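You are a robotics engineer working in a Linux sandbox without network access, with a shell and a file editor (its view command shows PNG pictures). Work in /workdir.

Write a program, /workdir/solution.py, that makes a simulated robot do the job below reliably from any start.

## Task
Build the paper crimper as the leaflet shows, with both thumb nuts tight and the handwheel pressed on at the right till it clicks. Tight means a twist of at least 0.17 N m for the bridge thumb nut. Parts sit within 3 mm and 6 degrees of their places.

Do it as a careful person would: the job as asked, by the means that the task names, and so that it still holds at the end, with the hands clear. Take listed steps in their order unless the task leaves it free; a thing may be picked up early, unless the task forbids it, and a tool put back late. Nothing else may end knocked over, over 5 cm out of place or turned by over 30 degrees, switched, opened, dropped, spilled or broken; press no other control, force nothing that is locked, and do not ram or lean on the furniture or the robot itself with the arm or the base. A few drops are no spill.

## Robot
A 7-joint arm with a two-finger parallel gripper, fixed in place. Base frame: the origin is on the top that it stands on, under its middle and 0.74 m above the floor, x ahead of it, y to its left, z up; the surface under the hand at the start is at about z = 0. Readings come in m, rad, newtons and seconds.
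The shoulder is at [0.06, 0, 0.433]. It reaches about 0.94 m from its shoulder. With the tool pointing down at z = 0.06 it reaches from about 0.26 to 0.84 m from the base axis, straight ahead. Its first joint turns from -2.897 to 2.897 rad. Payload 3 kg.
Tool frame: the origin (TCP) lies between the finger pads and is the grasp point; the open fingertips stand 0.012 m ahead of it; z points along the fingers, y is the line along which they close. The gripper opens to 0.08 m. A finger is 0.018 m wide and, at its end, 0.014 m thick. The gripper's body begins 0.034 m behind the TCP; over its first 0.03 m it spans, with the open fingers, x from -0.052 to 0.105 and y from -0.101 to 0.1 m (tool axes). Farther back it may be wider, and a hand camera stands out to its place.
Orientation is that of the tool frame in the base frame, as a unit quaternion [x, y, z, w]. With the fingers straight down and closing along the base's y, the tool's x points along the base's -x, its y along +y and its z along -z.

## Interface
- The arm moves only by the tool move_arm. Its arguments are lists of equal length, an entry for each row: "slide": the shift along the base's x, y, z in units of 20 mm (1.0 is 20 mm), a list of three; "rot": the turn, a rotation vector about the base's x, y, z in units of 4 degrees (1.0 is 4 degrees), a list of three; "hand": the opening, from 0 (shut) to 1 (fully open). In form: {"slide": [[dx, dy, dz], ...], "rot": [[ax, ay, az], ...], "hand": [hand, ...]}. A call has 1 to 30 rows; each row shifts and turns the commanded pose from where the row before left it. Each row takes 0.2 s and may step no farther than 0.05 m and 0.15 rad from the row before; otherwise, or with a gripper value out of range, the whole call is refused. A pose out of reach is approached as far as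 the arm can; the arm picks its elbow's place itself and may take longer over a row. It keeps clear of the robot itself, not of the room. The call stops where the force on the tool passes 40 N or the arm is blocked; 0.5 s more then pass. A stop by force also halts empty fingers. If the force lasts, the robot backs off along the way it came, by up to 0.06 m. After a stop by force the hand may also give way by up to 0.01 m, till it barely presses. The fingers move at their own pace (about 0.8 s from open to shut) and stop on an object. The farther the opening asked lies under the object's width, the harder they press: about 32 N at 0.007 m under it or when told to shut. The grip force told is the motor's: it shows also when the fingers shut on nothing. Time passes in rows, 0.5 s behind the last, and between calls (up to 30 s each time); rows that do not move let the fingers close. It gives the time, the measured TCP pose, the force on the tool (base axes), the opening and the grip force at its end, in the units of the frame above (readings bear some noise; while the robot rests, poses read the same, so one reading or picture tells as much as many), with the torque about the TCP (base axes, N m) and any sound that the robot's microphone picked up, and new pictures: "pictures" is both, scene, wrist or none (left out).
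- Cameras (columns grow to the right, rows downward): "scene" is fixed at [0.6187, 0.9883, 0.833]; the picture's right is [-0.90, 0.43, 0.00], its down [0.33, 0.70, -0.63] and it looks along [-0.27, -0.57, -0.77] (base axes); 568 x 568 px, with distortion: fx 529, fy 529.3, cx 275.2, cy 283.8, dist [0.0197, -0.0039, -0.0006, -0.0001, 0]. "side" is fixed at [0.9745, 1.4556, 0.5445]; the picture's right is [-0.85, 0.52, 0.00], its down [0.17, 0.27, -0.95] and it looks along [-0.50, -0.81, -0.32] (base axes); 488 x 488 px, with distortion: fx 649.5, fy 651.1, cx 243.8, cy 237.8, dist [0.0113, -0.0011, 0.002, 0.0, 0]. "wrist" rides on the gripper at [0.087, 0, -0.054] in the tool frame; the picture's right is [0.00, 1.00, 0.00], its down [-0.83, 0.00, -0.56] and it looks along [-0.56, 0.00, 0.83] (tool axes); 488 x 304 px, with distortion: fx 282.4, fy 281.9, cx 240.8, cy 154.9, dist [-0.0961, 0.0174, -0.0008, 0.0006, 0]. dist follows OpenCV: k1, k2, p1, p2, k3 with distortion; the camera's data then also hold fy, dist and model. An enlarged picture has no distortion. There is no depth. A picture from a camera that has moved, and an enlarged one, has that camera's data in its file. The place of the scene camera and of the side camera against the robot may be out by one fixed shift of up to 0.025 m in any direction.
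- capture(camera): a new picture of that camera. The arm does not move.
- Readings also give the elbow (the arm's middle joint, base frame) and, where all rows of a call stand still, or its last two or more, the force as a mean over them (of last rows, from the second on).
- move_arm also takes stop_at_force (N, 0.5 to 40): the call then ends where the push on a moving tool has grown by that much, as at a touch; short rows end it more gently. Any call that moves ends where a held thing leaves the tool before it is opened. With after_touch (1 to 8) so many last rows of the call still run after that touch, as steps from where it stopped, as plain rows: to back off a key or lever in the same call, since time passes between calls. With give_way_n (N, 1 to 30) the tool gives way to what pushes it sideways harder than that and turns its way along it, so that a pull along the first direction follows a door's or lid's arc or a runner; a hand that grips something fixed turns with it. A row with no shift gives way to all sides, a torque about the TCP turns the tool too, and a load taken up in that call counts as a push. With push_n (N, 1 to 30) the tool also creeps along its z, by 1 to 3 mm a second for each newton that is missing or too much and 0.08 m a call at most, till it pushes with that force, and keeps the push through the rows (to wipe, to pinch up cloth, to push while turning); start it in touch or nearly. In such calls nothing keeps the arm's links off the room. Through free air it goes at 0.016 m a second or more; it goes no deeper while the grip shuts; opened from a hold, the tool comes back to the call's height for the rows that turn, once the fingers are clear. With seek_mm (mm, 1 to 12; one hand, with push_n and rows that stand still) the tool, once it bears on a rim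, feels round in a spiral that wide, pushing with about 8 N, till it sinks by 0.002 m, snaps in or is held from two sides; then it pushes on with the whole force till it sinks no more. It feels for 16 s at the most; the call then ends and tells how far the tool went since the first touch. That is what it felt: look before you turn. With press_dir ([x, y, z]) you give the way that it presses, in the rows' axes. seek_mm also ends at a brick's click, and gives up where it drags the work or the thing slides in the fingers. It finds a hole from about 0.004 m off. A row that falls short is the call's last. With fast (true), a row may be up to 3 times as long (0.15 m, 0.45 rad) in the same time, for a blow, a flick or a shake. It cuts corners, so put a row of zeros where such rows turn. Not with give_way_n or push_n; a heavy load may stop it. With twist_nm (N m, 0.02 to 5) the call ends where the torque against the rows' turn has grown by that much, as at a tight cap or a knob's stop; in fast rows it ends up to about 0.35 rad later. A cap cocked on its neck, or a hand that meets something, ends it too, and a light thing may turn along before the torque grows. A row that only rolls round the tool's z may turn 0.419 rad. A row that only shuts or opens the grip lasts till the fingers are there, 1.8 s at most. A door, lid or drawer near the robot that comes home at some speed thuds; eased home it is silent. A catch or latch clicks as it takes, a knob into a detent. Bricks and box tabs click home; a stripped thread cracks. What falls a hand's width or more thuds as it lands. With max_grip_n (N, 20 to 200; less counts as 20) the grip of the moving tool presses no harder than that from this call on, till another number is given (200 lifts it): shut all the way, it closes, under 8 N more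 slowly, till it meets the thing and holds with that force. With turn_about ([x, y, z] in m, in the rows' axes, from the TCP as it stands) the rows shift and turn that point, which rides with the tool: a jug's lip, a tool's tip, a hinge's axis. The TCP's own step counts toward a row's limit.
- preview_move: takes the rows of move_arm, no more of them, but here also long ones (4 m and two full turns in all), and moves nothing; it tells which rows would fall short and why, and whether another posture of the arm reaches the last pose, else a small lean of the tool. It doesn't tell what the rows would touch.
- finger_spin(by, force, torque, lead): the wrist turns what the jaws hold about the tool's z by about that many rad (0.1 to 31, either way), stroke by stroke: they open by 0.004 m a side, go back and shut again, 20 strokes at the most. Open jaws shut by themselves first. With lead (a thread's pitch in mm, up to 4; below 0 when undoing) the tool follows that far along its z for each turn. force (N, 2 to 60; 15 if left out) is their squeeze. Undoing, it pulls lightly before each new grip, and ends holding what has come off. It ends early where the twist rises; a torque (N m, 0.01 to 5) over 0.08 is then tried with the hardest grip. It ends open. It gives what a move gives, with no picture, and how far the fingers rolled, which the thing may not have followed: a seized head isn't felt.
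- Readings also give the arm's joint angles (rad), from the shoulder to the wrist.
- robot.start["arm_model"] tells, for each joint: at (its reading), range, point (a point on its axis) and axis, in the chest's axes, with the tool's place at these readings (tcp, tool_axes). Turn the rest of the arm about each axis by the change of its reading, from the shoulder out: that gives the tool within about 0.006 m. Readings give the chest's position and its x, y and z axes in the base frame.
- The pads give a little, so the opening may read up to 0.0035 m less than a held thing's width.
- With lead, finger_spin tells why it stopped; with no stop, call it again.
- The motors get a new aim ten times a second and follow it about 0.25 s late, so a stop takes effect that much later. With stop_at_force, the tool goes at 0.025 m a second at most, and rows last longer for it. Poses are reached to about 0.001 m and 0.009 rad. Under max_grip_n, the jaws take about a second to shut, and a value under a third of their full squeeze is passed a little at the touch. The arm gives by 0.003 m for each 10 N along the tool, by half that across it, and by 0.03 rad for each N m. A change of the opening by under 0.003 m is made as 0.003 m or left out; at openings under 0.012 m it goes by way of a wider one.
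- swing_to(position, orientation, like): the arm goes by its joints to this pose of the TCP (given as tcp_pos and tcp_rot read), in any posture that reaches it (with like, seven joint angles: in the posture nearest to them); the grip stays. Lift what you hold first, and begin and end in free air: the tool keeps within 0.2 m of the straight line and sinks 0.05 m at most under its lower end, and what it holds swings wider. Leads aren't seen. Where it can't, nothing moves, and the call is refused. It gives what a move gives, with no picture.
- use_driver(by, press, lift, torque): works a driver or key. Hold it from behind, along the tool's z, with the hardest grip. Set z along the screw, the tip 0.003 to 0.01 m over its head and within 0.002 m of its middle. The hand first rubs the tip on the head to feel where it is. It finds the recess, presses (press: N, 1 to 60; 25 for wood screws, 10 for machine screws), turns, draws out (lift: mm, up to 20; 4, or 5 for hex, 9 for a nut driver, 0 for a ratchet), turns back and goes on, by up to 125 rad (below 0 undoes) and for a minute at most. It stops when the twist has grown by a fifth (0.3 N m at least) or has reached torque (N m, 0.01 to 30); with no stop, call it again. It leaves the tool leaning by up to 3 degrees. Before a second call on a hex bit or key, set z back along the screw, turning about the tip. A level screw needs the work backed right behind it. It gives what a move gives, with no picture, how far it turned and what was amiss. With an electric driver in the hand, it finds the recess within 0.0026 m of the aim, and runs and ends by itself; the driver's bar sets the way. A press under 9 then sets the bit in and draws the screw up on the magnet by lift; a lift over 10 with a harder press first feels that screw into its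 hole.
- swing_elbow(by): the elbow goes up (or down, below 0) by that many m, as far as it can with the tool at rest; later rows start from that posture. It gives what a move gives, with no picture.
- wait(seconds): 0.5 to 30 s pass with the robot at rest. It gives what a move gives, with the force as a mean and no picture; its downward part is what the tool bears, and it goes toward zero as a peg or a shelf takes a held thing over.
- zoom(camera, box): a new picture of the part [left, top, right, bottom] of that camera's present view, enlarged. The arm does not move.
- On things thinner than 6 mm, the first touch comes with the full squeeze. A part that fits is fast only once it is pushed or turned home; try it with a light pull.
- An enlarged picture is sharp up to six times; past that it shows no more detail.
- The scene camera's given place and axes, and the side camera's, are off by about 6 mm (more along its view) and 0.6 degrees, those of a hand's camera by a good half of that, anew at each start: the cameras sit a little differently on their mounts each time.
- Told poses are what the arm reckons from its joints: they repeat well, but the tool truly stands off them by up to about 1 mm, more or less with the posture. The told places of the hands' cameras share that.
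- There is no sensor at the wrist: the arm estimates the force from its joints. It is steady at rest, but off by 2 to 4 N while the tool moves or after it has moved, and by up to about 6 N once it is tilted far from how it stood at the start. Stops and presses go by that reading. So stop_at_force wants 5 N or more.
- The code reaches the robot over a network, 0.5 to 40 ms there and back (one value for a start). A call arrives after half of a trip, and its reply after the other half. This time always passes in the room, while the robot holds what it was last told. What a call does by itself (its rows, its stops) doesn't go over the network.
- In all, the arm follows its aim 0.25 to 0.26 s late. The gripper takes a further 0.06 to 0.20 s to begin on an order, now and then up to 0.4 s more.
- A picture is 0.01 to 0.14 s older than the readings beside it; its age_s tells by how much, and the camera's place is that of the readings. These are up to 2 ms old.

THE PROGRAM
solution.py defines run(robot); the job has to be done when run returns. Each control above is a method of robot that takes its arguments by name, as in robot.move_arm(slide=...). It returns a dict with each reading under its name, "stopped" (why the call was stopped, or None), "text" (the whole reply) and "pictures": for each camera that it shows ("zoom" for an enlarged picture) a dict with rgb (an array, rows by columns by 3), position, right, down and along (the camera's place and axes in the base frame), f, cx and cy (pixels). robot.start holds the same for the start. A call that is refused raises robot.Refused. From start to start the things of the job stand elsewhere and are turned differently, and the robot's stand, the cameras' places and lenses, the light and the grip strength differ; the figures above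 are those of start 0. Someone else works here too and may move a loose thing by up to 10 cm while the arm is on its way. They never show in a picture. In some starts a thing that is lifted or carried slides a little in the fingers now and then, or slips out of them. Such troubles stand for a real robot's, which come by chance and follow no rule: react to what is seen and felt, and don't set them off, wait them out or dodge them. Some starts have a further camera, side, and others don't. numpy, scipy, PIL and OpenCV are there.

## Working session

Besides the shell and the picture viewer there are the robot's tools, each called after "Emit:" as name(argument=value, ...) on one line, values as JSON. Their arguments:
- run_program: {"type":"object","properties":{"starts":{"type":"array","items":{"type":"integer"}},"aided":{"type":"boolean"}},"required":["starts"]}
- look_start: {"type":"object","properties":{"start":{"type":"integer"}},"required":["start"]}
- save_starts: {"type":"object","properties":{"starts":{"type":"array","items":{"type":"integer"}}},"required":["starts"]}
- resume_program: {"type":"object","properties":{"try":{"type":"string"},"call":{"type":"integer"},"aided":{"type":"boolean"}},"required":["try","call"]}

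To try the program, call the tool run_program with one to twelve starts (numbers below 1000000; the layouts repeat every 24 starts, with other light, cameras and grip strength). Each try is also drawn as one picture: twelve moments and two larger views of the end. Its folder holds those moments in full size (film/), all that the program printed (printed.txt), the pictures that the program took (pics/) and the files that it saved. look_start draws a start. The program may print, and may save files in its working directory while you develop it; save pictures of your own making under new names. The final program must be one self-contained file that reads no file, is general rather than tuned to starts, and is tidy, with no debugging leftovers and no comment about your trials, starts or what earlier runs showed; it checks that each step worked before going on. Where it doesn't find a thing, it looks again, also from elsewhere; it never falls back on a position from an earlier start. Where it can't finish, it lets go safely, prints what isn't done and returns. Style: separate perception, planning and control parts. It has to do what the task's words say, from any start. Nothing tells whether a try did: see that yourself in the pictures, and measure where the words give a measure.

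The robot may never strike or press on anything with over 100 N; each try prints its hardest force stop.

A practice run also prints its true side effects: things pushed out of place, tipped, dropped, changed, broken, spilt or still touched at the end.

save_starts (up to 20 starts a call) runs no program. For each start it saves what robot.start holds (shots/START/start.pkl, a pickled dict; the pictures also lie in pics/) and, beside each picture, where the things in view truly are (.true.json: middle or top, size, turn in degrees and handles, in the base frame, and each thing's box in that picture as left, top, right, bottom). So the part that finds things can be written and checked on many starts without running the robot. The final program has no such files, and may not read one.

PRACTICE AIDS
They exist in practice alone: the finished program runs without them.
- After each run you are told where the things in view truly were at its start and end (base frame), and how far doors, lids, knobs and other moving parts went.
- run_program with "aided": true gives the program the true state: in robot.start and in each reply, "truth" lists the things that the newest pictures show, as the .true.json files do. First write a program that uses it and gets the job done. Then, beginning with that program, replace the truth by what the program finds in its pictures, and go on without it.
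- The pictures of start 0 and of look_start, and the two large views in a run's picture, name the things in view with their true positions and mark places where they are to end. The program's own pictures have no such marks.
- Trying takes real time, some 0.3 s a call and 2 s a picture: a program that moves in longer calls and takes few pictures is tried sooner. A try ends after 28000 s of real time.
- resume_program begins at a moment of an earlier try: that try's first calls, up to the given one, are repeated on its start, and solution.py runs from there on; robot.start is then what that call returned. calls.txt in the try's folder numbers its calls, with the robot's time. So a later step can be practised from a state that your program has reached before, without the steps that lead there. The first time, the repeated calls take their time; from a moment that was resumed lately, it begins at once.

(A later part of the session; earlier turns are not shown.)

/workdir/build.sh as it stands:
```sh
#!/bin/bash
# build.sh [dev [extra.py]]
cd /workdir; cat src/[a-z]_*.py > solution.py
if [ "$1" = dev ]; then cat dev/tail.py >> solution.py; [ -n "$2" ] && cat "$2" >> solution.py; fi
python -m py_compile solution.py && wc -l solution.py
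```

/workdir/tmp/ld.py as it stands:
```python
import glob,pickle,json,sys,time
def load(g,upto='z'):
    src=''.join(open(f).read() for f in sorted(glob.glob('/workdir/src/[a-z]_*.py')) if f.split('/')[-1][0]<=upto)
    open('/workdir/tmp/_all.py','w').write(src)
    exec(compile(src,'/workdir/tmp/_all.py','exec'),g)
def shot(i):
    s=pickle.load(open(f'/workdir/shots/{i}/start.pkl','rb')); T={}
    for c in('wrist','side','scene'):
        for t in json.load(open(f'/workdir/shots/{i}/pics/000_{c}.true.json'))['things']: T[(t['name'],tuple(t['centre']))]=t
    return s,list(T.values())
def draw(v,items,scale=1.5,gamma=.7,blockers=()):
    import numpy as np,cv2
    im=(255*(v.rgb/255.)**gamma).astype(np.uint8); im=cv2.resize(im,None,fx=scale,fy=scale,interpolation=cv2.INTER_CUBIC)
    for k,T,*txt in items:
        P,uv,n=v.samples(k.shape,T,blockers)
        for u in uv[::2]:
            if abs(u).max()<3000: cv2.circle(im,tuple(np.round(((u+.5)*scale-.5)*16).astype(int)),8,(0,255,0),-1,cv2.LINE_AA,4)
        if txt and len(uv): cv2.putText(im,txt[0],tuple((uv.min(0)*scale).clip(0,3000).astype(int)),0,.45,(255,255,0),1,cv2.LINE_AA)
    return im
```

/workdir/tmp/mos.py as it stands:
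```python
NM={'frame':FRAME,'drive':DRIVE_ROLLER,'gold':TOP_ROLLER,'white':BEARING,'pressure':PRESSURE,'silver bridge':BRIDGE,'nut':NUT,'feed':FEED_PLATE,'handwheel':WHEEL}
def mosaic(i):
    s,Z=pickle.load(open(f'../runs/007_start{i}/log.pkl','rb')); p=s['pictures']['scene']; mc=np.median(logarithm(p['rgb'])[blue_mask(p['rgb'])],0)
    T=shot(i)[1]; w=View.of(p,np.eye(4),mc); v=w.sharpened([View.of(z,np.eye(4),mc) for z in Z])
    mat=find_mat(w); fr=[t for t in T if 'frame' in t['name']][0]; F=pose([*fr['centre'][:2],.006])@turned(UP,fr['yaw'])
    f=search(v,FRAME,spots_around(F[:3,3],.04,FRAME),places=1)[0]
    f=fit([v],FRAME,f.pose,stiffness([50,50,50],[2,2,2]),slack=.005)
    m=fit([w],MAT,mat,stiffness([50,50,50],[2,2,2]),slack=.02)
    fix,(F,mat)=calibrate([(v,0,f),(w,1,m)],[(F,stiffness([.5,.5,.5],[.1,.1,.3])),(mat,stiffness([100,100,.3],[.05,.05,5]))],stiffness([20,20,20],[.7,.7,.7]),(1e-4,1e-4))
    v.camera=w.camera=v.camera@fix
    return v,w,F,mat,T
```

```bash
cd /workdir; cat src/e_world.py; cat dev/tail.py; cat tmp/t6.py; cat tmp/dv.py
```

```text
# ================================================================================================
# Perception: the cameras, and what is known of the bench
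# ================================================================================================

class Eyes:
    """The cameras, with what has been learnt of their mounts and colours."""

    def __init__(self, robot, tool):
        self.robot = robot
        self.lenses = robot.start["pictures"]
        self.corrections = {name: np.eye(4) for name in self.lenses}
        self.mat_colours = {}
        self.told_mount = inverse(tool) @ camera_pose(self.lenses["wrist"])

    @property
    def mount(self):
        """The wrist camera in the tool frame."""
        return self.told_mount @ self.corrections["wrist"]

    def whole(self, name):
        picture = self.robot.capture(camera=name)["pictures"][name]
        if name not in self.mat_colours:
            mask = blue_mask(picture["rgb"])
            if mask.sum() < 3000:
                raise Setback(f"the {name} camera doesn't see the mat")
            self.mat_colours[name] = np.median(logarithm(picture["rgb"])[mask], axis=0)
        return View.of(picture, self.corrections[name], self.mat_colours[name])

    def enlarged(self, name, corner, far_corner):
        size = np.array(self.lenses[name]["rgb"].shape[1::-1])
        half = np.clip((far_corner - corner) / 2, size / 12, size / 2)
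        middle = np.clip((corner + far_corner) / 2, half, size - half)
        box = [int(value) for value in (*(middle - half), *(middle + half))]
        picture = self.robot.zoom(camera=name, box=box)["pictures"]["zoom"]
        return View.of(picture, self.corrections[name], self.mat_colours[name])

    def close_up(self, tool, points, margin):
        """The wrist camera's picture of these points and a margin (in m) around them."""
        lens = self.lenses["wrist"]
        whole = View(lens["rgb"], tool @ self.mount, lens["f"], (lens["cx"], lens["cy"]), None)
        pixels, depths = whole.project(points)
        margins = margin * whole.focal / np.maximum(depths, 0.05)[:, None]
        return self.enlarged("wrist", *np.clip([(pixels - margins).min(0), (pixels + margins).max(0)],
                                               0, whole.size))

    def mosaic(self, name, whole, points):
        """A fixed camera's picture, sharpened by enlarged tiles wherever it shows the points."""
        side = 0.4 * whole.size[0]
        pixels = whole.project(points)[0]
        pixels = pixels[whole.shows(pixels, 0)]
        tiles = []
        while len(pixels) > 0.01 * len(points) and len(tiles) < 8:
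            starts = np.linspace(0, whole.size[0] - side, 13)
            corners = grid(starts, starts)
            inside = (np.abs(pixels - corners[:, None] - side / 2) < side / 2 - 3).all(2)
            best = (inside @ (1 / np.maximum(inside.sum(0), 1))).argmax()
            tiles.append(self.enlarged(name, corners[best], corners[best] + side))
            pixels = pixels[~inside[best]]
        return whole.sharpened(tiles) if tiles else whole


@dataclass(eq=False)
class Thing:
    kind: Kind
    pose: np.ndarray
    quality: float = 1.0      # how sure it is that the thing is there
    doubt: float = 0.0        # how far its place may be off

    @property
    def middle(self):
        return carry(self.pose, self.kind.shape.middle)

    @property
    def corners(self):
        return carry(self.pose, self.kind.shape.corners)

    def overlaps(self, other):
        mine, theirs = (thing.kind.boxes.placed(thing.pose) for thing in (self, other))
        return min(mine.distances(other.middle).min(), theirs.distances(self.middle).min()) < 2 * MM


class World:
    """Where the things on the bench are, as far as the cameras have shown it."""

    def __init__(self):
        self.mat = self.leaflet = self.frame = None
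        self.done = 0                 # how many of the steps are done
        self.loose = []
        self.ruled_out = []           # what a close look showed not to be there
        self.stray = None             # the place from which a part has gone, till it is looked for
        self.bare = np.zeros((0, 3))  # places on the mat, with the radius that is free around them

    def things(self, apart_from=None):
        return [thing for thing in (self.frame, *self.loose) if thing not in (None, apart_from)]

    def blockers(self, apart_from=None):
        """What can hide things from a camera."""
        fixed = [(PLINTH_BODY, np.eye(4)), (RAIL_BODY, self.mat), (LEAFLET_BODY, self.leaflet)]
        return ([(body, placing) for body, placing in fixed if placing is not None]
                + [(thing.kind.shape, thing.pose) for thing in self.things(apart_from)])

    def obstacles(self, apart_from=None):
        """What the hand has to keep clear of, beside the mat and the table."""
        boxes = PLINTH_BOXES + (RAIL_BOXES.grown(2 * MM) + SURROUNDINGS).placed(self.mat)
        boxes += (LEAFLET_STRIP.placed(self.mat) if self.leaflet is None
                  else LEAFLET_BOXES.grown(12 * MM).placed(self.leaflet))
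        for thing in self.things(apart_from):
            boxes += thing.kind.boxes.grown(thing.doubt).placed(thing.pose)
        return boxes

    @contextmanager
    def without(self, things):
        """Leaves these loose things out for a while, to plan as if they were gone."""
        loose, self.loose = self.loose, [thing for thing in self.loose if thing not in things]
        try:
            yield
        finally:
            self.loose = loose

    def neighbours(self, thing, radius):
        """The other loose things near a thing, the nearest first."""
        distances = {other: np.linalg.norm(other.middle - thing.middle) for other in self.loose}
        return [other for other in sorted(self.loose, key=distances.get)
                if other is not thing and distances[other] < radius]

    def steps_left(self, kind):
        return [step for step in STEPS[self.done:] if step.kind is kind]

    def leads(self, kind):
        """Where things of this kind seem to be, the likeliest first."""
        return sorted((thing for thing in self.loose if thing.kind is kind),
                      key=lambda thing: -thing.quality)

    def rule_out(self, thing):
        self.loose.remove(thing)
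        self.ruled_out.append(thing)
        self.stray = thing.middle

    def note_step_done(self):
        self.done += 1
        self.frame.kind = assembly(self.done)
        self.loose = [thing for thing in self.loose if self.steps_left(thing.kind)]

    def off_mat(self, place):
        return (np.abs(carry(inverse(self.mat), place)[:2]) - MAT_HALF).max()

    def floors(self, thing):
        """The heights on which a thing may rest where it is."""
        if self.frame.kind.boxes.placed(self.frame.pose).distances(thing.middle * (1, 1, 0.01)).min() < 0.01:
            return [MAT_TOP, MAT_TOP + FRAME_FLOOR]
        outside = self.off_mat(thing.middle)
        on_mat = sorted({MAT_TOP, MAT_TOP + thing.kind.stand})
        return [0.0] * int(outside > -0.012) + on_mat * int(outside < 0.012)

    def likelihood(self, kind, placing):
        """Parts are mostly on the mat, and mostly upright."""
        return ((1 - 0.3 * ramp(self.off_mat(placing[:3, 3]), 0.03, 0.12))
                * (1 - 0.15 * (kind.tilt(placing) > 25)))

    def read_bench(self, view):
        """Finds the mat and the leaflet in a fixed camera's picture."""
        mat = find_mat(view)
        if mat is None:
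            raise Setback("the mat isn't seen")
        self.leaflet = find_leaflet(view, mat)
        behind = np.zeros(3) if self.leaflet is None else self.leaflet[:3, 3]
        self.mat = mat if carry(inverse(mat), behind)[1] > 0 else mat @ HALF_TURN

    def read_frame(self, view, spots, doubt):
        """Searches a picture for the frame, and tells whether it is there."""
        kind = assembly(self.done)
        fits = [found for found in search(view, kind, spots, places=2) if found.support > 0.4]
        if fits:
            found = fits[0].pose
            place = view.ground(view.project(found[None, :3, 3])[0], MAT_TOP)[0]
            level = pose(place) @ turned(UP, heading(found[:3, 0]))
            self.frame = Thing(kind, level, doubt=doubt)
        return bool(fits)

    def read_parts(self, view, kind, spots, floor=MAT_TOP):
        """Searches a picture for loose parts of a kind."""
        wanted = len(self.steps_left(kind))
        fits = search(view, kind, spots, self.blockers(), wanted + 2, floor)
        leads = [Thing(kind, found.pose, found.quality * self.likelihood(kind, found.pose), 3 * MM)
                 for found in fits]
        for lead in sorted(leads, key=lambda thing: -thing.quality):
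            known = self.things() + [thing for thing in self.ruled_out if thing.kind is kind]
            enough = 0.3 if len(self.leads(kind)) < wanted else 0.7
            if lead.quality > enough and not any(map(lead.overlaps, known)):
                self.loose.append(lead)

    def read_all_parts(self, view):
        """Searches a fixed camera's picture anew for all the parts that are still wanted."""
        self.loose, self.stray = [], None
        for kind in filter(self.steps_left, PART_KINDS):
            self.read_parts(view, kind, spots_on(self.mat, 0.1, search_step(kind)))

    def read_bare_places(self, view):
        cell = 4 * MM
        local = grid(spread(MAT_HALF[0] + cell, cell), spread(MAT_HALF[1] + cell, cell), [MAT_TOP])
        points = carry(self.mat, local)
        blue = view.read(view.colours["blue"], view.project(points)[0]) > 0.3
        blue = blue.astype(np.uint8).reshape(len(np.unique(local[:, 0])), -1)
        room = cv2.distanceTransform(cv2.medianBlur(blue, 3), cv2.DIST_L2, 5).ravel() * cell
        self.bare = np.column_stack([points[:, :2], room])[room > 0.02][::3]




# ---------------- DEV ONLY ----------------
import pickle, time, sys, os, traceback
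KN = {k.name: k for k in PART_KINDS + [FRAME, MAT]}
class _Pick(pickle.Pickler):
    def persistent_id(s, o):
        if isinstance(o, Kind): return ('k', o.name) if KN[o.name] is o else ('a', next(n for n in range(12) if assembly(n) is o))
        if isinstance(o, Step): return ('s', STEPS.index(o))
        if isinstance(o, Spy): return ('r', 0)
        if isinstance(o, type) and o.__name__ in globals() and globals()[o.__name__] is o: return ('c', o.__name__)
        if isinstance(o, Body):
            for n, k in KN.items():
                if k.shape is o: return ('b', n)
            for n, v in globals().items():
                if v is o: return ('c', n)
            return ('as', next(n for n in range(12) if assembly(n).shape is o))
    def reducer_override(s, o):
        if isinstance(o, View): return View, (o.rgb, o.camera, o.focal, o.centre, o.mat_colour)
        return NotImplemented
class _Unpick(pickle.Unpickler):
    def persistent_load(s, p):
        return {'k': lambda n: KN[n], 's': lambda i: STEPS[i], 'r': lambda _: SPY[0], 'c': lambda n: globals()[n], 'b': lambda n: KN[n].shape, 'a': assembly, 'as': lambda n: assembly(n).shape}[p[0]](p[1])
def dump(o, f):
    with open(f, 'wb') as h: _Pick(h).dump(o)
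def undump(f):
    with open(f, 'rb') as h: return _Unpick(h).load()
SPY = [None]; SW = []; FITS = []
class Spy:
    def __init__(s, r): s.r = r; s.start = r.start; s.Refused = r.Refused; s.n = 0; s.log = []; s.truth = r.start.get('truth'); s.t = 0; s.q = np.array(r.start['joint angles'])
    def __getattr__(s, name):
        def call(**kw):
            s.n += 1
            try: o = getattr(s.r, name)(**kw)
            except s.Refused as e:
                print(f'  #{s.n} REFUSED {name} {e}'); s.log.append((name, kw, str(e))); raise
            s.log.append((name, kw, {k: v for k, v in o.items() if k != 'pictures'}))
            if o.get('truth'): s.truth = o['truth']
            if name == 'swing_to': SW.append((round(o['time_s'] - s.t, 1), round(np.abs(np.array(o['joint angles']) - s.q).max(), 2), round(np.abs(np.array(o['joint angles']) - kw['like']).max(), 2)))
            s.t = o.get('time_s', s.t); s.q = np.array(o.get('joint angles', s.q))
            extra = [l for l in o['text'].split('\n') if not any(l.strip().startswith(k) for k in ('time_s', 'tcp_', 'ft_', 'gripper_w', 'grasp_f', 'joint', 'elbow', 'chest', 'mean force', 'every row', 'hardest', 'stops so far', 'joints allow', 'stopped'))]
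            if name not in ('zoom', 'capture') and (extra or o['stopped']):
                print(f"  #{s.n} {name} {({k: v for k, v in kw.items() if k not in ('slide', 'rot', 'hand', 'pictures', 'position', 'like', 'orientation')})} z{o.get('tcp_pos', [0]*3)[2]} f{o.get('ft_force')} w{o.get('gripper_width')} {('tz%s q7 %s' % (o['ft_torque'][2], o['joint angles'][6])) if 'twist_nm' in kw else ''} {str(o['stopped']).replace('stopped in ', '')[:42]} {' '.join(extra)[:300]}")
            return o
        return call
def _wrap_fit(name):
    f = globals()[name]
    def g(*a, **k):
        t0 = time.time(); r = f(*a, **k)
        views = a[0] if isinstance(a[0], list) else [a[0]]
        kind = a[1].kind if name == 'refit_seated' else a[1]
        ref = a[2] @ a[1].seat if name == 'refit_seated' else a[2] @ a[3] if name == 'refit_held' else a[2]
        axes = a[2] if name in ('refit_held', 'refit_seated') else np.eye(4)
        d = difference(ref, r.pose); d[:3] = carry(r.pose, kind.shape.middle) - carry(ref, kind.shape.middle)
        d = np.r_[d[:3] @ axes[:3, :3] * 1e3, np.degrees(d[3:] @ axes[:3, :3])]
        print(f"  #{SPY[0].n} [{len(FITS)}] {name[6:]} {kind.name.split()[-1]} q{r.quality:.2f} (s{r.support:.2f} c{r.colour:.2f} v{r.seen:.2f}) d{' '.join(f'{x:.1f}' for x in d)}" + (f" at {np.round(carry(r.pose, kind.shape.middle) * 1e3, 1)}" if name == 'refit_loose' else ''))
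        blockers = [x for x in a if isinstance(x, list) and x and isinstance(x[0], tuple)]
        FITS.append((name, views, kind, r.pose, blockers[0] if blockers else [], a))
        return r
    globals()[name] = g
def calib_report(b):
    sc = [1e3] * 3 + [57.3] * 3
    print('  calib wrist', np.round(difference(np.eye(4), b.eyes.corrections['wrist']) * sc, 2), 'scene', np.round(difference(np.eye(4), b.eyes.corrections['scene']) * sc, 1), 'frame', np.round(b.world.frame.middle * 1e3, 1), round(heading(b.world.frame.pose[:3, 0]), 1))
for _n in ('refit_frame', 'refit_loose', 'refit_held', 'refit_seated'): _wrap_fit(_n)
def _wrap_method(name, show=lambda *a: ''):
    cls = Builder if hasattr(Builder, name) else Scout
    f = getattr(cls, name)
    def g(self, *a, **k):
        print(f"#{SPY[0].n} t{SPY[0].t:.0f} {name} {show(self, *a)}")
        if name == 'do' and a[0] is STEPS[0]: calib_report(self.scout)
        if name in ('do', 'tighten', 'enter'): dump((self, name, a), f'state_{SPY[0].n}.pkl')
        try: return f(self, *a, **k)
        except Setback: raise
        except Exception:
            if name in ('do', 'prepare', 'finish'): print(' ' + traceback.format_exc().replace('\n', '\n '))
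            raise
    setattr(cls, name, g)
def desc(T): return f"p{np.degrees(np.arcsin(T[2,0])):.0f} r{np.degrees(np.arcsin(T[2,1])):.0f}"
_wrap_method('do', lambda s, st: f'===== {STEPS.index(st)} {st.kind.name}')
_wrap_method('take', lambda s, th, p, *r: f"{th.kind.name} {desc(p.tool)} w{p.width*1e3:.0f} {np.round(carry(p.in_hand, np.array(th.kind.waist) * MM)[::2] * 1e3)} c{p.cost:.1f}")
for _n in ('put_down', 'survey', 'confirm_frame', 'tighten', 'enter', 'prepare', 'finish'): _wrap_method(_n)
_run = run
def run(robot):
    SPY[0] = Spy(robot); t0 = time.time(); out = sys.stdout; sys.stdout = open('dev.txt', 'w', buffering=1)
    try: DEV(SPY[0])
    except BaseException as e: print(' ' + traceback.format_exc().replace('\n', '\n ')); print('EXC', repr(e))
    print('calls', SPY[0].n, 'sim', SPY[0].t, 'cpu', round(time.process_time()), 'wall', round(time.time() - t0))
    sys.stdout.close(); sys.stdout = out
    print(''.join(l[:150] for l in open('dev.txt') if l[0] not in ' #')[-900:])
    pickle.dump(SW, open('sw.pkl', 'wb')); dump(FITS, 'fits.pkl'); pickle.dump(SPY[0].log, open('log.pkl', 'wb'))
def DEV(robot): _run(robot)
def resumed(robot, path):
    b, name, a = undump(path); b.arm.read(robot.start); print('resumed', name); return b, name, a
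from ld import *; load(globals())
exec(open('mos.py').read())
KN={k.name:k for k in NM.values()}
def world(i):
    d=pickle.load(open(f'w{i}.pkl','rb')); s,T=shot(i); W=World(); W.mat=d['mat'];W.leaflet=d['leaflet'];W.frame=Thing(FRAME,d['F']);W.bare=d['bare']
    for n,p,q in d['loose']:
        t=Thing(KN[n],p,q); tt=[x for x in T for key,kk in NM.items() if key in x['name'] and kk is t.kind]
        if tt:
            x=min(tt,key=lambda x:np.linalg.norm(t.middle-x['centre'])); t.pose=shifted(p,np.array(x['centre'])-t.middle)
            if not x['tilt'] or t.kind.spindle is not None:
                yaw=heading(p[:3,0]); t.pose=turned(UP,yaw); t.pose=shifted(t.pose,np.array(x['centre'])-t.middle)
        W.loose.append(t)
    return s,W
def desc(T): return f"p{np.degrees(np.arcsin(T[2,0])):.0f} r{np.degrees(np.arcsin(T[2,1])):.0f}"
if __name__=='__main__':
  for i in map(int,sys.argv[1:]):
    s,W=world(i); P=Planner(s,W); o=str(i)
    for st in STEPS:
        t0=time.time(); th=W.leads(st.kind)[0]
        pk=next(P.direct_picks(th,st),None); tag=''
        if pk is None: pk=next(P.staging_picks(th),None); tag='STAGE '
        r=np.linalg.norm(P.kinematics.outward(th.middle))
        o+=f' | {st.kind.name.split()[-2 if st.kind in(BEARING,PRESSURE,DRIVE_ROLLER,TOP_ROLLER) else -1][:4]} r{r:.2f} {tag}'+('NONE' if pk is None else f'{desc(pk.tool)} w{pk.width*1e3:.0f} {np.round(carry(pk.in_hand,np.array(st.kind.waist)*MM)[::2]*1e3).astype(int)} c{pk.cost:.1f}')+f' t{time.time()-t0:.0f}'
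        W.loose.remove(th); W.note_step_done()
    print(o,flush=True)
import os; os.environ['OMP_NUM_THREADS']='1'; os.environ['OPENBLAS_NUM_THREADS']='1'
import glob,sys
from ld import draw,shot
from lg import mont
_src=''.join(open(f).read() for f in sorted(glob.glob('/workdir/src/[a-z]_*.py')))+open('/workdir/dev/tail.py').read()
open('/workdir/tmp/_all.py','w').write(_src); exec(compile(_src,'/workdir/tmp/_all.py','exec'))
def rd(r):
    if isinstance(r,tuple): return f"/workdir/runs/{r[0]:03d}_start{r[1]}"
    return sorted(glob.glob(f'/workdir/runs/{int(r):03d}_*' if str(r).isdigit() else f'/workdir/runs/*{r}'))[-1]
def state(r,n=None):
    fs=sorted(glob.glob(rd(r)+'/state_*.pkl'),key=lambda f:int(f.split('_')[-1][:-4]))
    return undump(fs[-1] if n is None else rd(r)+f'/state_{n}.pkl')
def fits(r): return undump(rd(r)+'/fits.pkl')
def show(r,idx,cols=3,scale=1.0,gamma=.7):
    F=fits(r); ims=[]
    for i in idx:
        name,views,kind,T,B,a=F[i]; im=draw(views[-1],[(kind,T)],scale,gamma,B); cv2.putText(im,f'{i} {name[6:]}',(3,15),0,.5,(255,255,0)); ims.append(im)
    mont(ims,'a.png',cols)
if __name__=='__main__': show(sys.argv[1],list(map(int,sys.argv[2:])))
```

```bash
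cd /workdir; ./build.sh dev; cd tmp; (timeout 550 python t6.py 0 2 4 6 8 10 > t6a.txt 2>&1 &) ; timeout 550 python t6.py 1 3 5 7 9 11 > t6b.txt 2>&1; sleep 10; cat t6a.txt t6b.txt
```

```text
2539 solution.py
0 | driv r0.74 p0 r0 w28 [-10   7] c1.1 t1 | bear r0.57 p0 r0 w16 [ 5 14] c2.0 t1 | bear r0.73 p0 r0 w16 [ 0 13] c1.9 t1 | top r0.32 p10 r0 w28 [0 3] c0.5 t2 | pres r0.43 STAGE p-2 r-11 w28 [0 9] c2.0 t2 | pres r0.49 STAGE p0 r0 w28 [0 6] c1.6 t1 | brid r0.47 p0 r0 w54 [0 5] c0.5 t1 | nut r0.35 p0 r0 w24 [0 7] c0.6 t1 | nut r0.78 STAGE p-10 r0 w24 [0 9] c1.7 t1 | plat r0.79 STAGE p7 r-2 w60 [0 0] c1.0 t3 | hand r0.85 STAGE p-30 r0 w50 [-5  9] c5.9 t1
2 | driv r0.68 p0 r0 w28 [-10   6] c0.6 t1 | bear r0.38 p0 r0 w16 [-10  14] c2.7 t1 | bear r0.67 STAGE p-20 r0 w28 [0 7] c1.8 t1 | top r0.27 p10 r0 w28 [0 3] c1.0 t2 | pres r0.75 p-10 r0 w16 [ 0 15] c2.3 t0 | pres r0.50 STAGE p10 r0 w28 [0 5] c0.8 t1 | brid r0.43 p0 r0 w54 [0 3] c0.4 t0 | nut r0.29 p0 r0 w24 [0 7] c1.4 t1 | nut r0.72 p0 r0 w24 [0 6] c0.1 t1 | plat r0.74 p0 r0 w56 [-15   0] c0.8 t1 | hand r0.79 p-20 r0 w50 [0 6] c2.0 t1
4 | driv r0.72 p0 r0 w28 [-10   6] c0.6 t1 | bear r0.50 p50 r0 w16 [ 0 20] c4.6 t0 | bear r0.51 p0 r0 w16 [ 0 13] c1.9 t1 | top r0.30 p10 r0 w28 [0 3] c0.6 t1 | pres r0.40 p0 r0 w16 [ 0 14] c1.3 t0 | pres r0.78 p-10 r0 w16 [ 0 15] c1.7 t0 | brid r0.44 p0 r0 w54 [0 7] c0.5 t0 | nut r0.32 p0 r0 w24 [0 9] c1.4 t0 | nut r0.83 STAGE p-20 r0 w24 [ 5 10] c4.6 t1 | plat r0.73 p0 r2 w56 [5 0] c0.6 t1 | hand r0.83 STAGE p-30 r0 w50 [0 3] c2.7 t2
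6 | driv r0.65 p0 r0 w28 [-10   6] c0.6 t1 | bear r0.68 p0 r0 w16 [ 0 13] c1.9 t1 | bear r0.27 p-20 r0 w16 [-5 17] c3.7 t1 | top r0.22 p0 r15 w28 [0 7] c2.2 t0 | pres r0.81 STAGE NONE t0 | pres r0.21 p-20 r0 w16 [ 0 15] c3.2 t0 | brid r0.37 p0 r0 w54 [0 6] c0.5 t0 | nut r0.21 STAGE p-20 r0 w24 [ 0 11] c2.6 t1 | nut r0.66 p0 r0 w24 [0 8] c0.6 t1 | plat r0.65 p0 r0 w56 [10  7] c0.8 t1 | hand r0.75 p10 r-15 w50 [0 6] c2.8 t1
8 | driv r0.66 p0 r0 w28 [-10   6] c0.6 t1 | bear r0.35 p0 r0 w16 [ 0 13] c2.2 t0 | bear r0.66 p0 r0 w16 [ 0 13] c1.9 t0 | top r0.24 p10 r0 w28 [0 3] c1.5 t1 | pres r0.82 STAGE p-30 r0 w28 [ 0 13] c3.1 t1 | pres r0.37 p0 r0 w16 [ 0 14] c1.4 t0 | brid r0.38 p0 r0 w54 [0 8] c0.5 t0 | nut r0.31 p0 r0 w24 [ 0 10] c1.7 t0 | nut r0.77 p0 r0 w24 [0 9] c1.2 t0 | plat r0.44 p-10 r0 w56 [0 3] c0.5 t1 | hand r0.77 STAGE p-10 r0 w50 [0 0] c0.1 t1
10 | driv r0.66 p0 r0 w28 [-10   6] c0.6 t1 | bear r0.43 p0 r0 w16 [ 0 13] c1.9 t1 | bear r0.42 p0 r0 w16 [ 0 13] c1.9 t0 | top r0.24 STAGE p50 r0 w28 [ 5 17] c5.2 t1 | pres r0.37 p0 r0 w16 [ 0 14] c1.3 t0 | pres r0.60 p6 r-1 w16 [ 0 14] c1.3 t0 | brid r0.40 p0 r0 w54 [0 6] c0.5 t0 | nut r0.31 p0 r0 w24 [0 9] c1.5 t0 | nut r0.70 p0 r0 w24 [0 9] c0.7 t0 | plat r0.81 p10 r0 w56 [5 7] c1.5 t0 | hand r0.77 p10 r-15 w50 [0 6] c4.6 t1
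1 | driv r0.67 p0 r0 w28 [-10   6] c0.7 t1 | bear r0.76 p0 r0 w16 [ 0 13] c2.0 t1 | bear r0.34 p0 r0 w16 [ 0 13] c2.2 t1 | top r0.28 p10 r0 w28 [0 3] c0.9 t2 | pres r0.49 p0 r0 w16 [ 0 14] c1.3 t1 | pres r0.70 p0 r0 w16 [ 0 14] c1.6 t0 | brid r0.45 p0 r0 w54 [0 6] c0.5 t1 | nut r0.28 p0 r0 w24 [0 8] c2.0 t1 | nut r0.71 p0 r0 w24 [0 9] c0.7 t1 | plat r0.81 STAGE p20 r0 w60 [0 6] c2.0 t3 | hand r0.79 STAGE p-10 r0 w50 [0 0] c0.4 t2
3 | driv r0.66 p0 r0 w28 [-10   6] c0.6 t1 | bear r0.70 p0 r0 w16 [ 0 13] c1.9 t1 | bear r0.29 p0 r0 w16 [ 5 14] c3.8 t1 | top r0.26 p0 r15 w28 [0 6] c1.4 t1 | pres r0.52 p0 r0 w16 [ 0 14] c1.3 t0 | pres r0.80 STAGE NONE t0 | brid r0.42 p0 r0 w54 [0 5] c0.5 t0 | nut r0.78 STAGE p-10 r0 w24 [0 8] c1.3 t1 | nut r0.33 p0 r0 w24 [0 7] c0.8 t1 | plat r0.63 p-10 r0 w56 [ 0 13] c2.3 t1 | hand r0.78 p-30 r0 w50 [0 7] c1.6 t1
5 | driv r0.65 p0 r15 w28 [-10   7] c1.3 t0 | bear r0.55 p0 r0 w16 [ 5 14] c2.7 t0 | bear r0.29 p0 r0 w16 [ 5 14] c3.1 t0 | top r0.22 p10 r0 w28 [0 3] c1.9 t1 | pres r0.36 STAGE p-10 r0 w28 [ 0 10] c2.2 t1 | pres r0.82 STAGE NONE t0 | brid r0.37 p0 r0 w54 [0 8] c0.6 t0 | nut r0.72 p0 r0 w24 [0 9] c0.8 t0 | nut r0.30 p0 r0 w24 [ 0 10] c2.1 t0 | plat r0.67 p-10 r0 w56 [0 3] c0.4 t1 | hand r0.75 p10 r-15 w50 [0 6] c2.8 t1
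7 | driv r0.66 p0 r0 w28 [-10   7] c1.0 t0 | bear r0.56 p0 r0 w16 [10 14] c2.5 t0 | bear r0.29 p0 r0 w16 [ 5 14] c3.6 t0 | top r0.24 p10 r0 w28 [0 3] c1.6 t1 | pres r0.84 p-30 r0 w16 [ 5 13] c6.0 t0 | pres r0.38 p30 r0 w16 [-5 13] c4.4 t0 | brid r0.39 p0 r0 w54 [0 7] c0.5 t0 | nut r0.82 STAGE p-20 r0 w24 [ 5 10] c2.9 t1 | nut r0.30 p0 r0 w24 [0 9] c1.8 t0 | plat r0.64 p0 r0 w56 [20  1] c1.8 t1 | hand r0.76 p10 r-15 w50 [0 6] c4.9 t1
9 | driv r0.11 STAGE NONE t0 | bear r0.19 p20 r0 w16 [ 5 17] c4.6 t0 | bear r0.54 p0 r0 w16 [ 0 13] c2.3 t1 | top r0.49 p0 r0 w28 [0 0] c0.9 t2 | pres r0.32 p0 r0 w16 [ 0 14] c3.8 t0 | pres r0.63 p10 r0 w16 [ 0 15] c2.2 t0 | brid r0.55 p10 r0 w54 [0 4] c1.3 t0 | nut r0.58 p0 r0 w24 [0 7] c1.0 t1 | nut r0.24 STAGE p-10 r0 w24 [0 8] c2.6 t1 | plat r0.39 STAGE NONE t90 | hand r0.30 p20 r0 w50 [0 0] c3.2 t1
11 | driv r0.62 p0 r0 w28 [-10   6] c0.6 t0 | bear r0.77 p0 r0 w16 [-5 14] c2.1 t0 | bear r0.37 p0 r0 w16 [ 0 13] c2.0 t0 | top r0.24 p-0 r15 w28 [0 7] c1.7 t0 | pres r0.47 p0 r0 w16 [ 0 14] c1.3 t0 | pres r0.31 STAGE p10 r0 w28 [ 0 10] c1.4 t0 | brid r0.41 p0 r0 w54 [0 7] c0.5 t0 | nut r0.25 STAGE p10 r0 w24 [ 0 10] c2.3 t1 | nut r0.73 p0 r0 w24 [ 0 10] c1.0 t0 | plat r0.68 p10 r0 w56 [20 10] c2.3 t0 | hand r0.74 p10 r0 w50 [0 6] c2.6 t1
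```

```bash
cd /workdir; cat src/b_models.py
```

```text
# ================================================================================================
# Models: the things as unions of convex solids, each given by its corners in mm
# ================================================================================================

def stack(*levels):
    """A solid through level rectangles (z, x0, x1, y0, y1)."""
    return np.array([(x, y, z) for z, x0, x1, y0, y1 in levels
                     for x in (x0, x1) for y in (y0, y1)], float)


def cuboid(x0, x1, y0, y1, z0, z1):
    return stack((z0, x0, x1, y0, y1), (z1, x0, x1, y0, y1))


def prism_x(x0, x1, outline):
    return np.array([(x, y, z) for x in (x0, x1) for y, z in outline], float)


def prism_y(y0, y1, outline):
    return np.array([(x, y, z) for y in (y0, y1) for x, z in outline], float)


def lathe(profile, at=(0, 0, 0), along_x=False, count=24):
    """A solid of revolution through (height, radius) pairs."""
    angles = np.arange(count) * 2 * np.pi / count
    circle = np.column_stack([np.cos(angles), np.sin(angles)]) * 2 / (1 + np.cos(np.pi / count))
    corners = np.concatenate([np.column_stack([radius * circle, np.full(count, height)])
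                              for height, radius in profile])
    return np.roll(corners, int(along_x), axis=1) + at


def rounded(half_x, half_y, radius, z):
    """A level rectangle with round corners."""
    angles = np.radians(np.arange(0, 91, 22.5))
    corner = np.column_stack([half_x - radius * (1 - np.cos(angles)),
                              half_y - radius * (1 - np.sin(angles)), np.full(len(angles), z)])
    return np.concatenate([corner * (sx, sy, 1) for sx in SIDES for sy in SIDES])


def cushion(half_x, half_y, z0, z1, radius):
    """A slab with all its edges rounded."""
    angles = np.radians(np.arange(0, 91, 22.5))
    insets = zip(radius * (1 - np.cos(angles)), radius * (1 - np.sin(angles)))
    return np.concatenate([rounded(half_x - inset, half_y - inset, radius - inset + 0.01, z)
                           for inset, drop in insets for z in (z0 + drop, z1 - drop)])


class Body:
    """A union of convex solids that can hide points from a camera."""

    def __init__(self, solids):
        self.hulls = [ConvexHull(solid * MM) for solid in solids]
        self.corners = np.concatenate([hull.points for hull in self.hulls])
        self.faces = [hull.equations[np.unique(hull.equations.round(5) + 0.0, axis=0,
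                                               return_index=True)[1]] for hull in self.hulls]
        self.planes = np.concatenate(self.faces)
        self.firsts = np.cumsum([0] + [len(faces) for faces in self.faces[:-1]])
        self.middle = (self.corners.min(0) + self.corners.max(0)) / 2
        self.radius = np.linalg.norm(self.corners - self.middle, axis=1).max()

    def hides(self, points, eye):
        heights = points @ self.planes[:, :3].T + self.planes[:, 3] + 2e-5
        slopes = unit(eye - points) @ self.planes[:, :3].T
        slopes[np.abs(slopes) < 1e-9] = 1e-9
        crossings = -heights / slopes
        enters = np.maximum.reduceat(np.where(slopes < 0, crossings, -9), self.firsts, axis=1)
        leaves = np.minimum.reduceat(np.where(slopes > 0, crossings, 9), self.firsts, axis=1)
        reach = np.linalg.norm(eye - points, axis=1, keepdims=True)
        return ((leaves > enters) & (leaves > 2e-4) & (enters < reach)).any(1)

    def within(self, points):
        """For each point and each solid, whether the point lies inside."""
        return np.stack([(points @ faces[:, :3].T + faces[:, 3]).max(1) < 0
                         for faces in self.faces], axis=1)


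class Shape(Body):
    """A body with sample points on its edges and on marks (outlines drawn on its faces)."""

    def __init__(self, solids, marks=(), spacing=1.0):
        super().__init__(solids)
        edges = np.array([*self._creases(), *self._outlines(marks)])
        starts, spans = edges[:, :3], edges[:, 3:6] - edges[:, :3]
        lengths = np.linalg.norm(spans, axis=1) / (spacing * MM)
        sums = np.concatenate([[0], np.cumsum(lengths)])
        stations = np.arange(0.5, sums[-1])
        edge = np.searchsorted(sums, stations) - 1
        points = starts[edge] + spans[edge] * ((stations - sums[edge]) / lengths[edge])[:, None]
        tangents, owners = unit(spans[edge]), edges[edge, 13].astype(int)
        normals = edges[edge, 6:12].reshape(-1, 2, 3)
        keep = (owners < 0) | self._outer(points, tangents, normals[:, 0], owners)
        self.points, self.tangents, self.normals = points[keep], tangents[keep], normals[keep]
        self.smooth, self.drawn = edges[edge, 12][keep] > 0, owners[keep] < 0
        lattice = grid(*np.linspace(self.corners.min(0), self.corners.max(0), 12).T[:, 1:-1])
        inner = lattice[self.within(lattice).any(1)]
        self.filling = inner[np.linspace(0, len(inner) - 1, 37).astype(int)]

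    def _creases(self):
        for owner, hull in enumerate(self.hulls):
            normals = hull.equations[:, :3]
            for face, (corners, neighbours) in enumerate(zip(hull.simplices, hull.neighbors)):
                for opposite, other in enumerate(neighbours):
                    bend = normals[face] @ normals[other]
                    if other > face and bend < 0.99999:
                        start, end = hull.points[np.delete(corners, opposite)]
                        smooth = bend > 0.91 and len(hull.points) > 20
                        yield *start, *end, *normals[face], *normals[other], smooth, owner

    @staticmethod
    def _outlines(marks):
        for mark in marks:
            for start, end in zip(mark * MM, np.roll(mark, 1, axis=0) * MM):
                yield *start, *end, *UP, *UP, False, -1

    def _outer(self, points, tangents, normals, owners):
        """Which samples lie on an edge of the union, rather than on a seam between solids."""
        across = np.cross(tangents, normals)
        around = np.array([self.within(points + 1e-4 * (np.cos(a) * normals + np.sin(a) * across))
                           for a in (np.arange(16) + 0.5) * np.pi / 8])
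        filled = around.any(2).mean(0)
        own = around[:, np.arange(len(owners)), owners].mean(0)
        return (filled == own) | (filled < 0.45) | ((filled > 0.6) & (filled < 0.9))

    def visible(self, eye):
        """The samples that show as edges from this place."""
        facing = np.einsum("ni,nki->nk", eye - self.points, self.normals)
        showing = np.where(self.smooth, facing.prod(1) < 0, (facing > 0).any(1) | self.drawn)
        index = np.flatnonzero(showing)
        return index[~self.hides(self.points[index], eye)]


@dataclass(eq=False)
class Kind:
    """A sort of thing: how it looks, lies and is gripped."""
    name: str
    colour: str
    shape: Shape
    boxes: Boxes
    rests: list                                   # its own directions that can point up
    twins: list = field(default_factory=list)     # turns that leave it looking the same
    spindle: np.ndarray = None                    # its axis, where it is round
    stand: float = 0.0                            # the height of its stand on the mat
    widths: dict = field(default_factory=dict)    # mm across, by the axis that the jaws close along
    waist: tuple = (0, 0, 0)                      # mm, where it is best gripped

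    def depth(self, up):
        """How far it reaches below its origin with this direction of its own pointing up."""
        return -(self.shape.corners @ up).min()

    def alike(self, placing):
        return [placing] + [placing @ twin for twin in self.twins]

    def nearest(self, placing, reference):
        """Of the poses in which it looks as in this one, the one turned least from a reference."""
        twins = self.alike(placing)
        if self.spindle is not None:
            spins = [difference(twin, reference)[3:] @ twin[:3, :3] @ self.spindle for twin in twins]
            twins = [twin @ pose(turn=self.spindle * spin) for twin, spin in zip(twins, spins)]
        return min(twins, key=lambda twin: apart(twin, reference)[1])

    def tilt(self, placing):
        """By how many degrees it is tilted from the way that it stands in the crimper."""
        if self.spindle is not None:
            rise = np.clip(placing[2, :3] @ self.spindle, -1, 1)
            return abs(np.degrees(np.arcsin(rise)) - 90 * self.spindle[2])
        return np.degrees(np.arccos(np.clip(max(twin[2, 2] for twin in self.alike(placing)), -1, 1)))

    def mismatch(self, first, second):
        """By how many m and degrees two poses of it differ, as far as that shows."""
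        distance = np.linalg.norm(carry(first, self.shape.middle) - carry(second, self.shape.middle))
        turns = [first[:3, :3].T @ other[:3, :3] for other in self.alike(second)]
        cosine = max((np.trace(turn) - 1) / 2 if self.spindle is None
                     else self.spindle @ turn @ self.spindle for turn in turns)
        return distance, np.degrees(np.arccos(np.clip(cosine, -1, 1)))


ROLLER_Y = 17.5       # mm from the frame's middle to the line of the rollers
POST_X = 51.0
STUD_Y = 19.0
SOCKET_Y = -32.5
FRAME_FLOOR = 16.1 * MM
MAT_TOP = 6 * MM
MAT_HALF = np.array([0.38, 0.16])
HALF_TURN = turned(UP, 180)


def fork(x0, x1, half, floor, mouth, top, flare, y=0.0):
    """The two prongs beside a slot that takes a roller's shaft."""
    outline = [(5.3, floor), (half, floor), (half, top), (flare, top), (5.3, mouth)]
    return [prism_x(x0, x1, [(y + side * d, z) for d, z in outline]) for side in SIDES]


def frame_kind():
    y, k = ROLLER_Y, SOCKET_Y
    solids = [cushion(75, 67.5, 2.4, 16.1, 3.8), cuboid(-20, 20, k - 13, k + 13, 16.1, 43.8)]
    spans = [(-75, 75, -67.5, 67.5, 0, 16.1), (-20, 20, k - 13, k + 13, 16, 59.6)]
    for s in SIDES:
        solids.append(cuboid(s * 43.1, s * 58.8, y - 25.9, y + 25.9, 16.1, 44.7))
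        solids += fork(s * 43.1, s * 58.8, 25.9, 44.7, 52.6, 55.4, 7.7, y)
        spans.append((s * 43.1, s * 58.8, y - 26, y + 26, 16, 55.4))
        for t in SIDES:
            solids.append(stack(*[(z, s * (46.5 + dx), s * (55.4 - dx), y + t * inner, y + t * 25.9)
                                  for z, dx, inner in [(55.4, 0, 10.3), (97.9, 0, 10.3),
                                                       (100, 1.05, 12.2)]]))
            spans.append((s * 46.5, s * 55.5, y + t * 10.3, y + t * 26, 55, 100))
        solids.append(lathe([(100, 3), (114.4, 3), (116, 2)], (s * POST_X, y + s * STUD_Y, 0)))
        spans.append((s * 48, s * 54, y + s * 16, y + s * 22, 100, 116))
        solids.append(prism_y(k - 13, k + 13, [(s * x, z) for x, z in [
            (12.5, 43.8), (20, 43.8), (20, 59.6), (13.6, 59.6), (12.5, 58.2)]]))
        solids.append(prism_x(-12.5, 12.5, [(k + s * d, z) for d, z in [
            (5.45, 43.8), (13, 43.8), (13, 59.6), (6.55, 59.6), (5.45, 58.2)]]))
    return Kind("frame", "red", Shape(solids, spacing=2.5), Boxes.of(*spans), [UP])


def roller_kind(name, colour, right_end, twins):
    """A fluted roller along x with the given profiles of shaft at its right end."""
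    profiles = [[(-41.8, 13.7), (41.8, 13.7)], [(-62, 4.4), (-61.4, 4.95), (-41.8, 4.95)], *right_end]
    shape = Shape([lathe(profile, along_x=True) for profile in profiles], spacing=1.2)
    boxes = Boxes.of((-42, 42, -14, 14, -14, 14), (-62, right_end[-1][-1][0], -5, 5, -5, 5))
    return Kind(name, colour, shape, boxes, [UP], twins, AXIS_X, 4 * MM, {1: 28})


def bearing_kind():
    solids = []
    for x0, x1, half in [(-4.95, 4.95, 9.95), (4.95, 8, 14), (-8, -4.95, 14)]:
        solids += [cuboid(x0, x1, -half, half, 0, 17.4), *fork(x0, x1, half, 17.4, 25.9, 28, 7.2)]
    return Kind("white bearing block", "bright", Shape(solids, spacing=0.8),
                Boxes.of((-8, 8, -14, 14, 0, 28)), [UP, AXIS_X, AXIS_Y, -UP], [HALF_TURN],
                widths={0: 16, 1: 28}, waist=(0, 0, 14))


def pressure_kind():
    solids = [cuboid(-5, 5, -9.9, 9.9, 0, 16)] + [cuboid(5 * s, 8 * s, -14, 14, 0, 16) for s in SIDES]
    flips = [at_mm(z=16) @ turned(axis, 180) for axis in (AXIS_X, AXIS_Y)]
    return Kind("black pressure block", "black", Shape(solids, spacing=0.7),
                Boxes.of((-8, 8, -14, 14, 0, 16)), [UP, AXIS_X, AXIS_Y], [HALF_TURN, *flips],
                widths={0: 16, 1: 28}, waist=(0, 0, 8))


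def bridge_kind():
    plate = np.concatenate([rounded(66, 27, 6.8, z) for z in (0, 7)])
    holes = [lathe([(z, 3)], (s * POST_X, s * STUD_Y, 0)) for s in SIDES for z in (0, 7)]
    return Kind("silver bridge", "bright", Shape([plate], holes, spacing=1.2),
                Boxes.of((-66, 66, -27, 27, 0, 7)), [UP, -UP], [HALF_TURN], stand=7.5 * MM,
                widths={1: 54}, waist=(0, 0, 3.5))


def nut_kind():
    solids = [lathe([(2.4, 11.95), (12, 11.55)]), lathe([(0, 7), (2.4, 7)])]
    shape = Shape(solids, [lathe([(z, 3.2)]) for z in (0, 12)], spacing=0.7)
    return Kind("thumb nut", "gold", shape, Boxes.of((-12, 12, -12, 12, 0, 12)), [UP, AXIS_X, -UP],
                [], UP, widths={1: 24.5}, waist=(0, 0, 7))


def feed_kind():
    solids = [cuboid(-28, 28, -30, 30, 15.5, 19.3), cuboid(-12, 12, -5, 5, 0, 15.5)]
    solids += [cuboid(25 * s, 28 * s, -30, 30, 19.3, 25) for s in SIDES]
    boxes = Boxes.of((-28, 28, -30, 30, 15.5, 25), (-12, 12, -5, 5, 0, 15.5))
    tipped = unit(np.array([0, 15.5, 25]))
    return Kind("feed plate", "black", Shape(solids, spacing=1.2), boxes, [UP, tipped, -UP],
                [HALF_TURN], widths={0: 56, 1: 60}, waist=(0, 0, 20))


def wheel_kind():
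    disc = lathe([(-4, 23), (-2, 24.7), (10, 24.7), (12, 23)], along_x=True)
    hub = lathe([(-12, 10), (-4, 10)], along_x=True)
    shape = Shape([disc, hub], [lathe([(-12, 4.2)], along_x=True)])
    boxes = Boxes.of((-4, 12, -25, 25, -25, 25), (-12, -4, -10, 10, -10, 10))
    return Kind("handwheel", "black", shape, boxes, [UP, -AXIS_X, AXIS_X], [], AXIS_X, 3 * MM,
                {1: 50}, (4, 0, 0))


FRAME = frame_kind()
DRIVE_ROLLER = roller_kind("silver drive roller", "bright",
                           [[(41.8, 4.95), (66, 4.95)], [(66, 4), (75, 4), (78, 3)]], [])
TOP_ROLLER = roller_kind("gold top roller", "gold", [[(41.8, 4.95), (61.4, 4.95), (62, 4.4)]],
                         [HALF_TURN])
BEARING = bearing_kind()
PRESSURE = pressure_kind()
BRIDGE = bridge_kind()
NUT = nut_kind()
FEED_PLATE = feed_kind()
WHEEL = wheel_kind()
PART_KINDS = [BRIDGE, DRIVE_ROLLER, TOP_ROLLER, FEED_PLATE, WHEEL, NUT, BEARING, PRESSURE]

# The mat, with the leaflet on its +y side, the rails on it, and the tub and two walls around it.
MAT_SPAN = (-380, 380, -160, 160, 0, 6)
MAT = Kind("mat", "blue", Shape([cuboid(*MAT_SPAN)], spacing=8), Boxes.of(MAT_SPAN), [UP])
RAIL_SPANS = [(150, 188, y - 2.5, y + 2.5, 6, 22) for y in (-88, -66)]
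RAIL_BOXES = Boxes.of(*RAIL_SPANS)
RAIL_BODY = Body([cuboid(*span) for span in RAIL_SPANS])
SURROUNDINGS = Boxes.of((465, 800, 80, 500, 0, 200), (-1200, -665, -1500, 1500, 0, 1500),
                        (-1200, 1500, 560, 1200, 0, 1500))
LEAFLET_STRIP = Boxes.of((-320, 320, 210, 560, 0, 270))     # kept clear of while it isn't found

# The leaflet leans back from its lower edge. It is found by the red patches of its drawings.
LEAFLET_FACE = at_mm(0, -95, 2) @ turned(AXIS_X, 60)
LEAFLET_PATCHES = MM * np.array([
    (-150, 207), (-46, 203), (55, 201), (156, 201), (-148, 112), (-47, 111), (54, 111),
    (150, 104), (-186, 22), (-19, 30), (96, 25), (148, 25)])
LEAFLET_BOXES = (Boxes.of((-210, 210, 0, 305, -60, 0)).placed(LEAFLET_FACE)
                 + Boxes.of((-210, 210, 55, 97, 0, 265)))
LEAFLET_BODY = Body([prism_x(-210, 210, [(-96, 0), (58, 265), (97, 0)])])

# The robot's own plinth, column and post, in the base frame.
PLINTH_SPANS = [(-150, 150, -125, 215, 68, 102), (-100, 125, -75, 75, 0, 330),
                (-210, -100, 120, 220, 100, 1200)]
PLINTH_BOXES = Boxes.of(*PLINTH_SPANS)
PLINTH_BODY = Body([cuboid(*span) for span in PLINTH_SPANS])

# The hand, in the tool frame. A finger is given as it stands with the jaws shut.
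FULL_OPENING = 0.08
PLAY = 10 * MM        # how much wider than a thing the jaws open
POINTING_DOWN = turned(AXIS_Y, 180)
FINGERTIP = 12 * MM
PAD_HALF = 9 * MM
FINGER_BODY = Body([stack((11, -9.5, 9.5, 0.1, 14.5), (-8, -10, 10, 0.1, 16),
                          (-24, -12, 12, 0.1, 27), (-36, -12, 12, 0.1, 27))])
FINGER_BOXES = Boxes.of((-9, 9, 0, 14, -8, 12), (-10, 10, 0, 21, -18, -8),
                        (-10.5, 10.5, 0, 26, -34, -18))
PALM_BOXES = (Boxes.of((-22, 22, -102, 102, -52, -34), (-27, 27, -102, 102, -78, -52),
                       (-32, 32, -102, 102, -105, -78), (-52, -20, -17, 17, -88, -48),
                       (-44, 44, -48, 96, -210, -105), (-52, 52, -52, 52, -290, -170))
              + Boxes.of((-28, 28, -6, 6, -6, 6)).placed(at_mm(56, 0, -83.5) @ turned(AXIS_Y, -25.6))
              + Boxes.of((-14, 14, -14, 14, -14, 14)).placed(at_mm(94, 0, -66) @ turned(AXIS_Y, -34)))


def finger_poses(opening):
    return [side @ pose((0, opening / 2, 0)) for side in (np.eye(4), HALF_TURN)]


def hand_boxes(opening):
    first, second = finger_poses(opening)
    return PALM_BOXES + FINGER_BOXES.placed(first) + FINGER_BOXES.placed(second)


@dataclass(eq=False)
class Step:
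    """One picture of the leaflet: a part, its seat in the frame and its way there."""
    kind: Kind
    seat: np.ndarray
    way: list                 # mm from the seat, in the frame's axes: where the part halts
    short: float = 0.3        # mm short of the seat at which the part is set in

    @property
    def outward(self):
        return unit(self.way[-1])

    def stations(self, seat):
        """The poses on the way, then the one in which the part is set in."""
        return [at_mm(*offset) @ seat for offset in (*self.way, self.outward * self.short)]


def from_above(*heights):
    return np.outer(heights, UP)


STEPS = [
    Step(DRIVE_ROLLER, at_mm(0, ROLLER_Y, 49.65), from_above(85, 23)),
    *[Step(BEARING, at_mm(s * POST_X, ROLLER_Y, 55.4), from_above(75, 49), 1.5) for s in SIDES],
    Step(TOP_ROLLER, at_mm(0, ROLLER_Y, 77.7), from_above(58, 23)),
    *[Step(PRESSURE, at_mm(s * POST_X, ROLLER_Y, 83.4), from_above(46, 21), 2.5) for s in SIDES],
    Step(BRIDGE, at_mm(0, ROLLER_Y, 100), from_above(38, 20)),
    *[Step(NUT, at_mm(s * POST_X, ROLLER_Y + s * STUD_Y, 107), from_above(32, 13), 6)
      for s in SIDES],
    Step(FEED_PLATE, at_mm(0, SOCKET_Y, 43.9), np.array([(0, -12, 80), (0, -12, 22), (0, 0, 22)])),
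    Step(WHEEL, at_mm(78, ROLLER_Y, 49.65), np.array([(30, 0, 100), (30, 0, 0), (17, 0, 0)]), 0),
]


@cache
def assembly(count):
    """The frame with the parts of the first steps in it, as one kind of thing."""
    solids, boxes = [hull.points / MM for hull in FRAME.shape.hulls], FRAME.boxes
    for step in STEPS[:count]:
        solids += [carry(step.seat, hull.points) / MM for hull in step.kind.shape.hulls]
        boxes += step.kind.boxes.placed(step.seat)
    return replace(FRAME, shape=Shape(solids, spacing=2.5), boxes=boxes)
```

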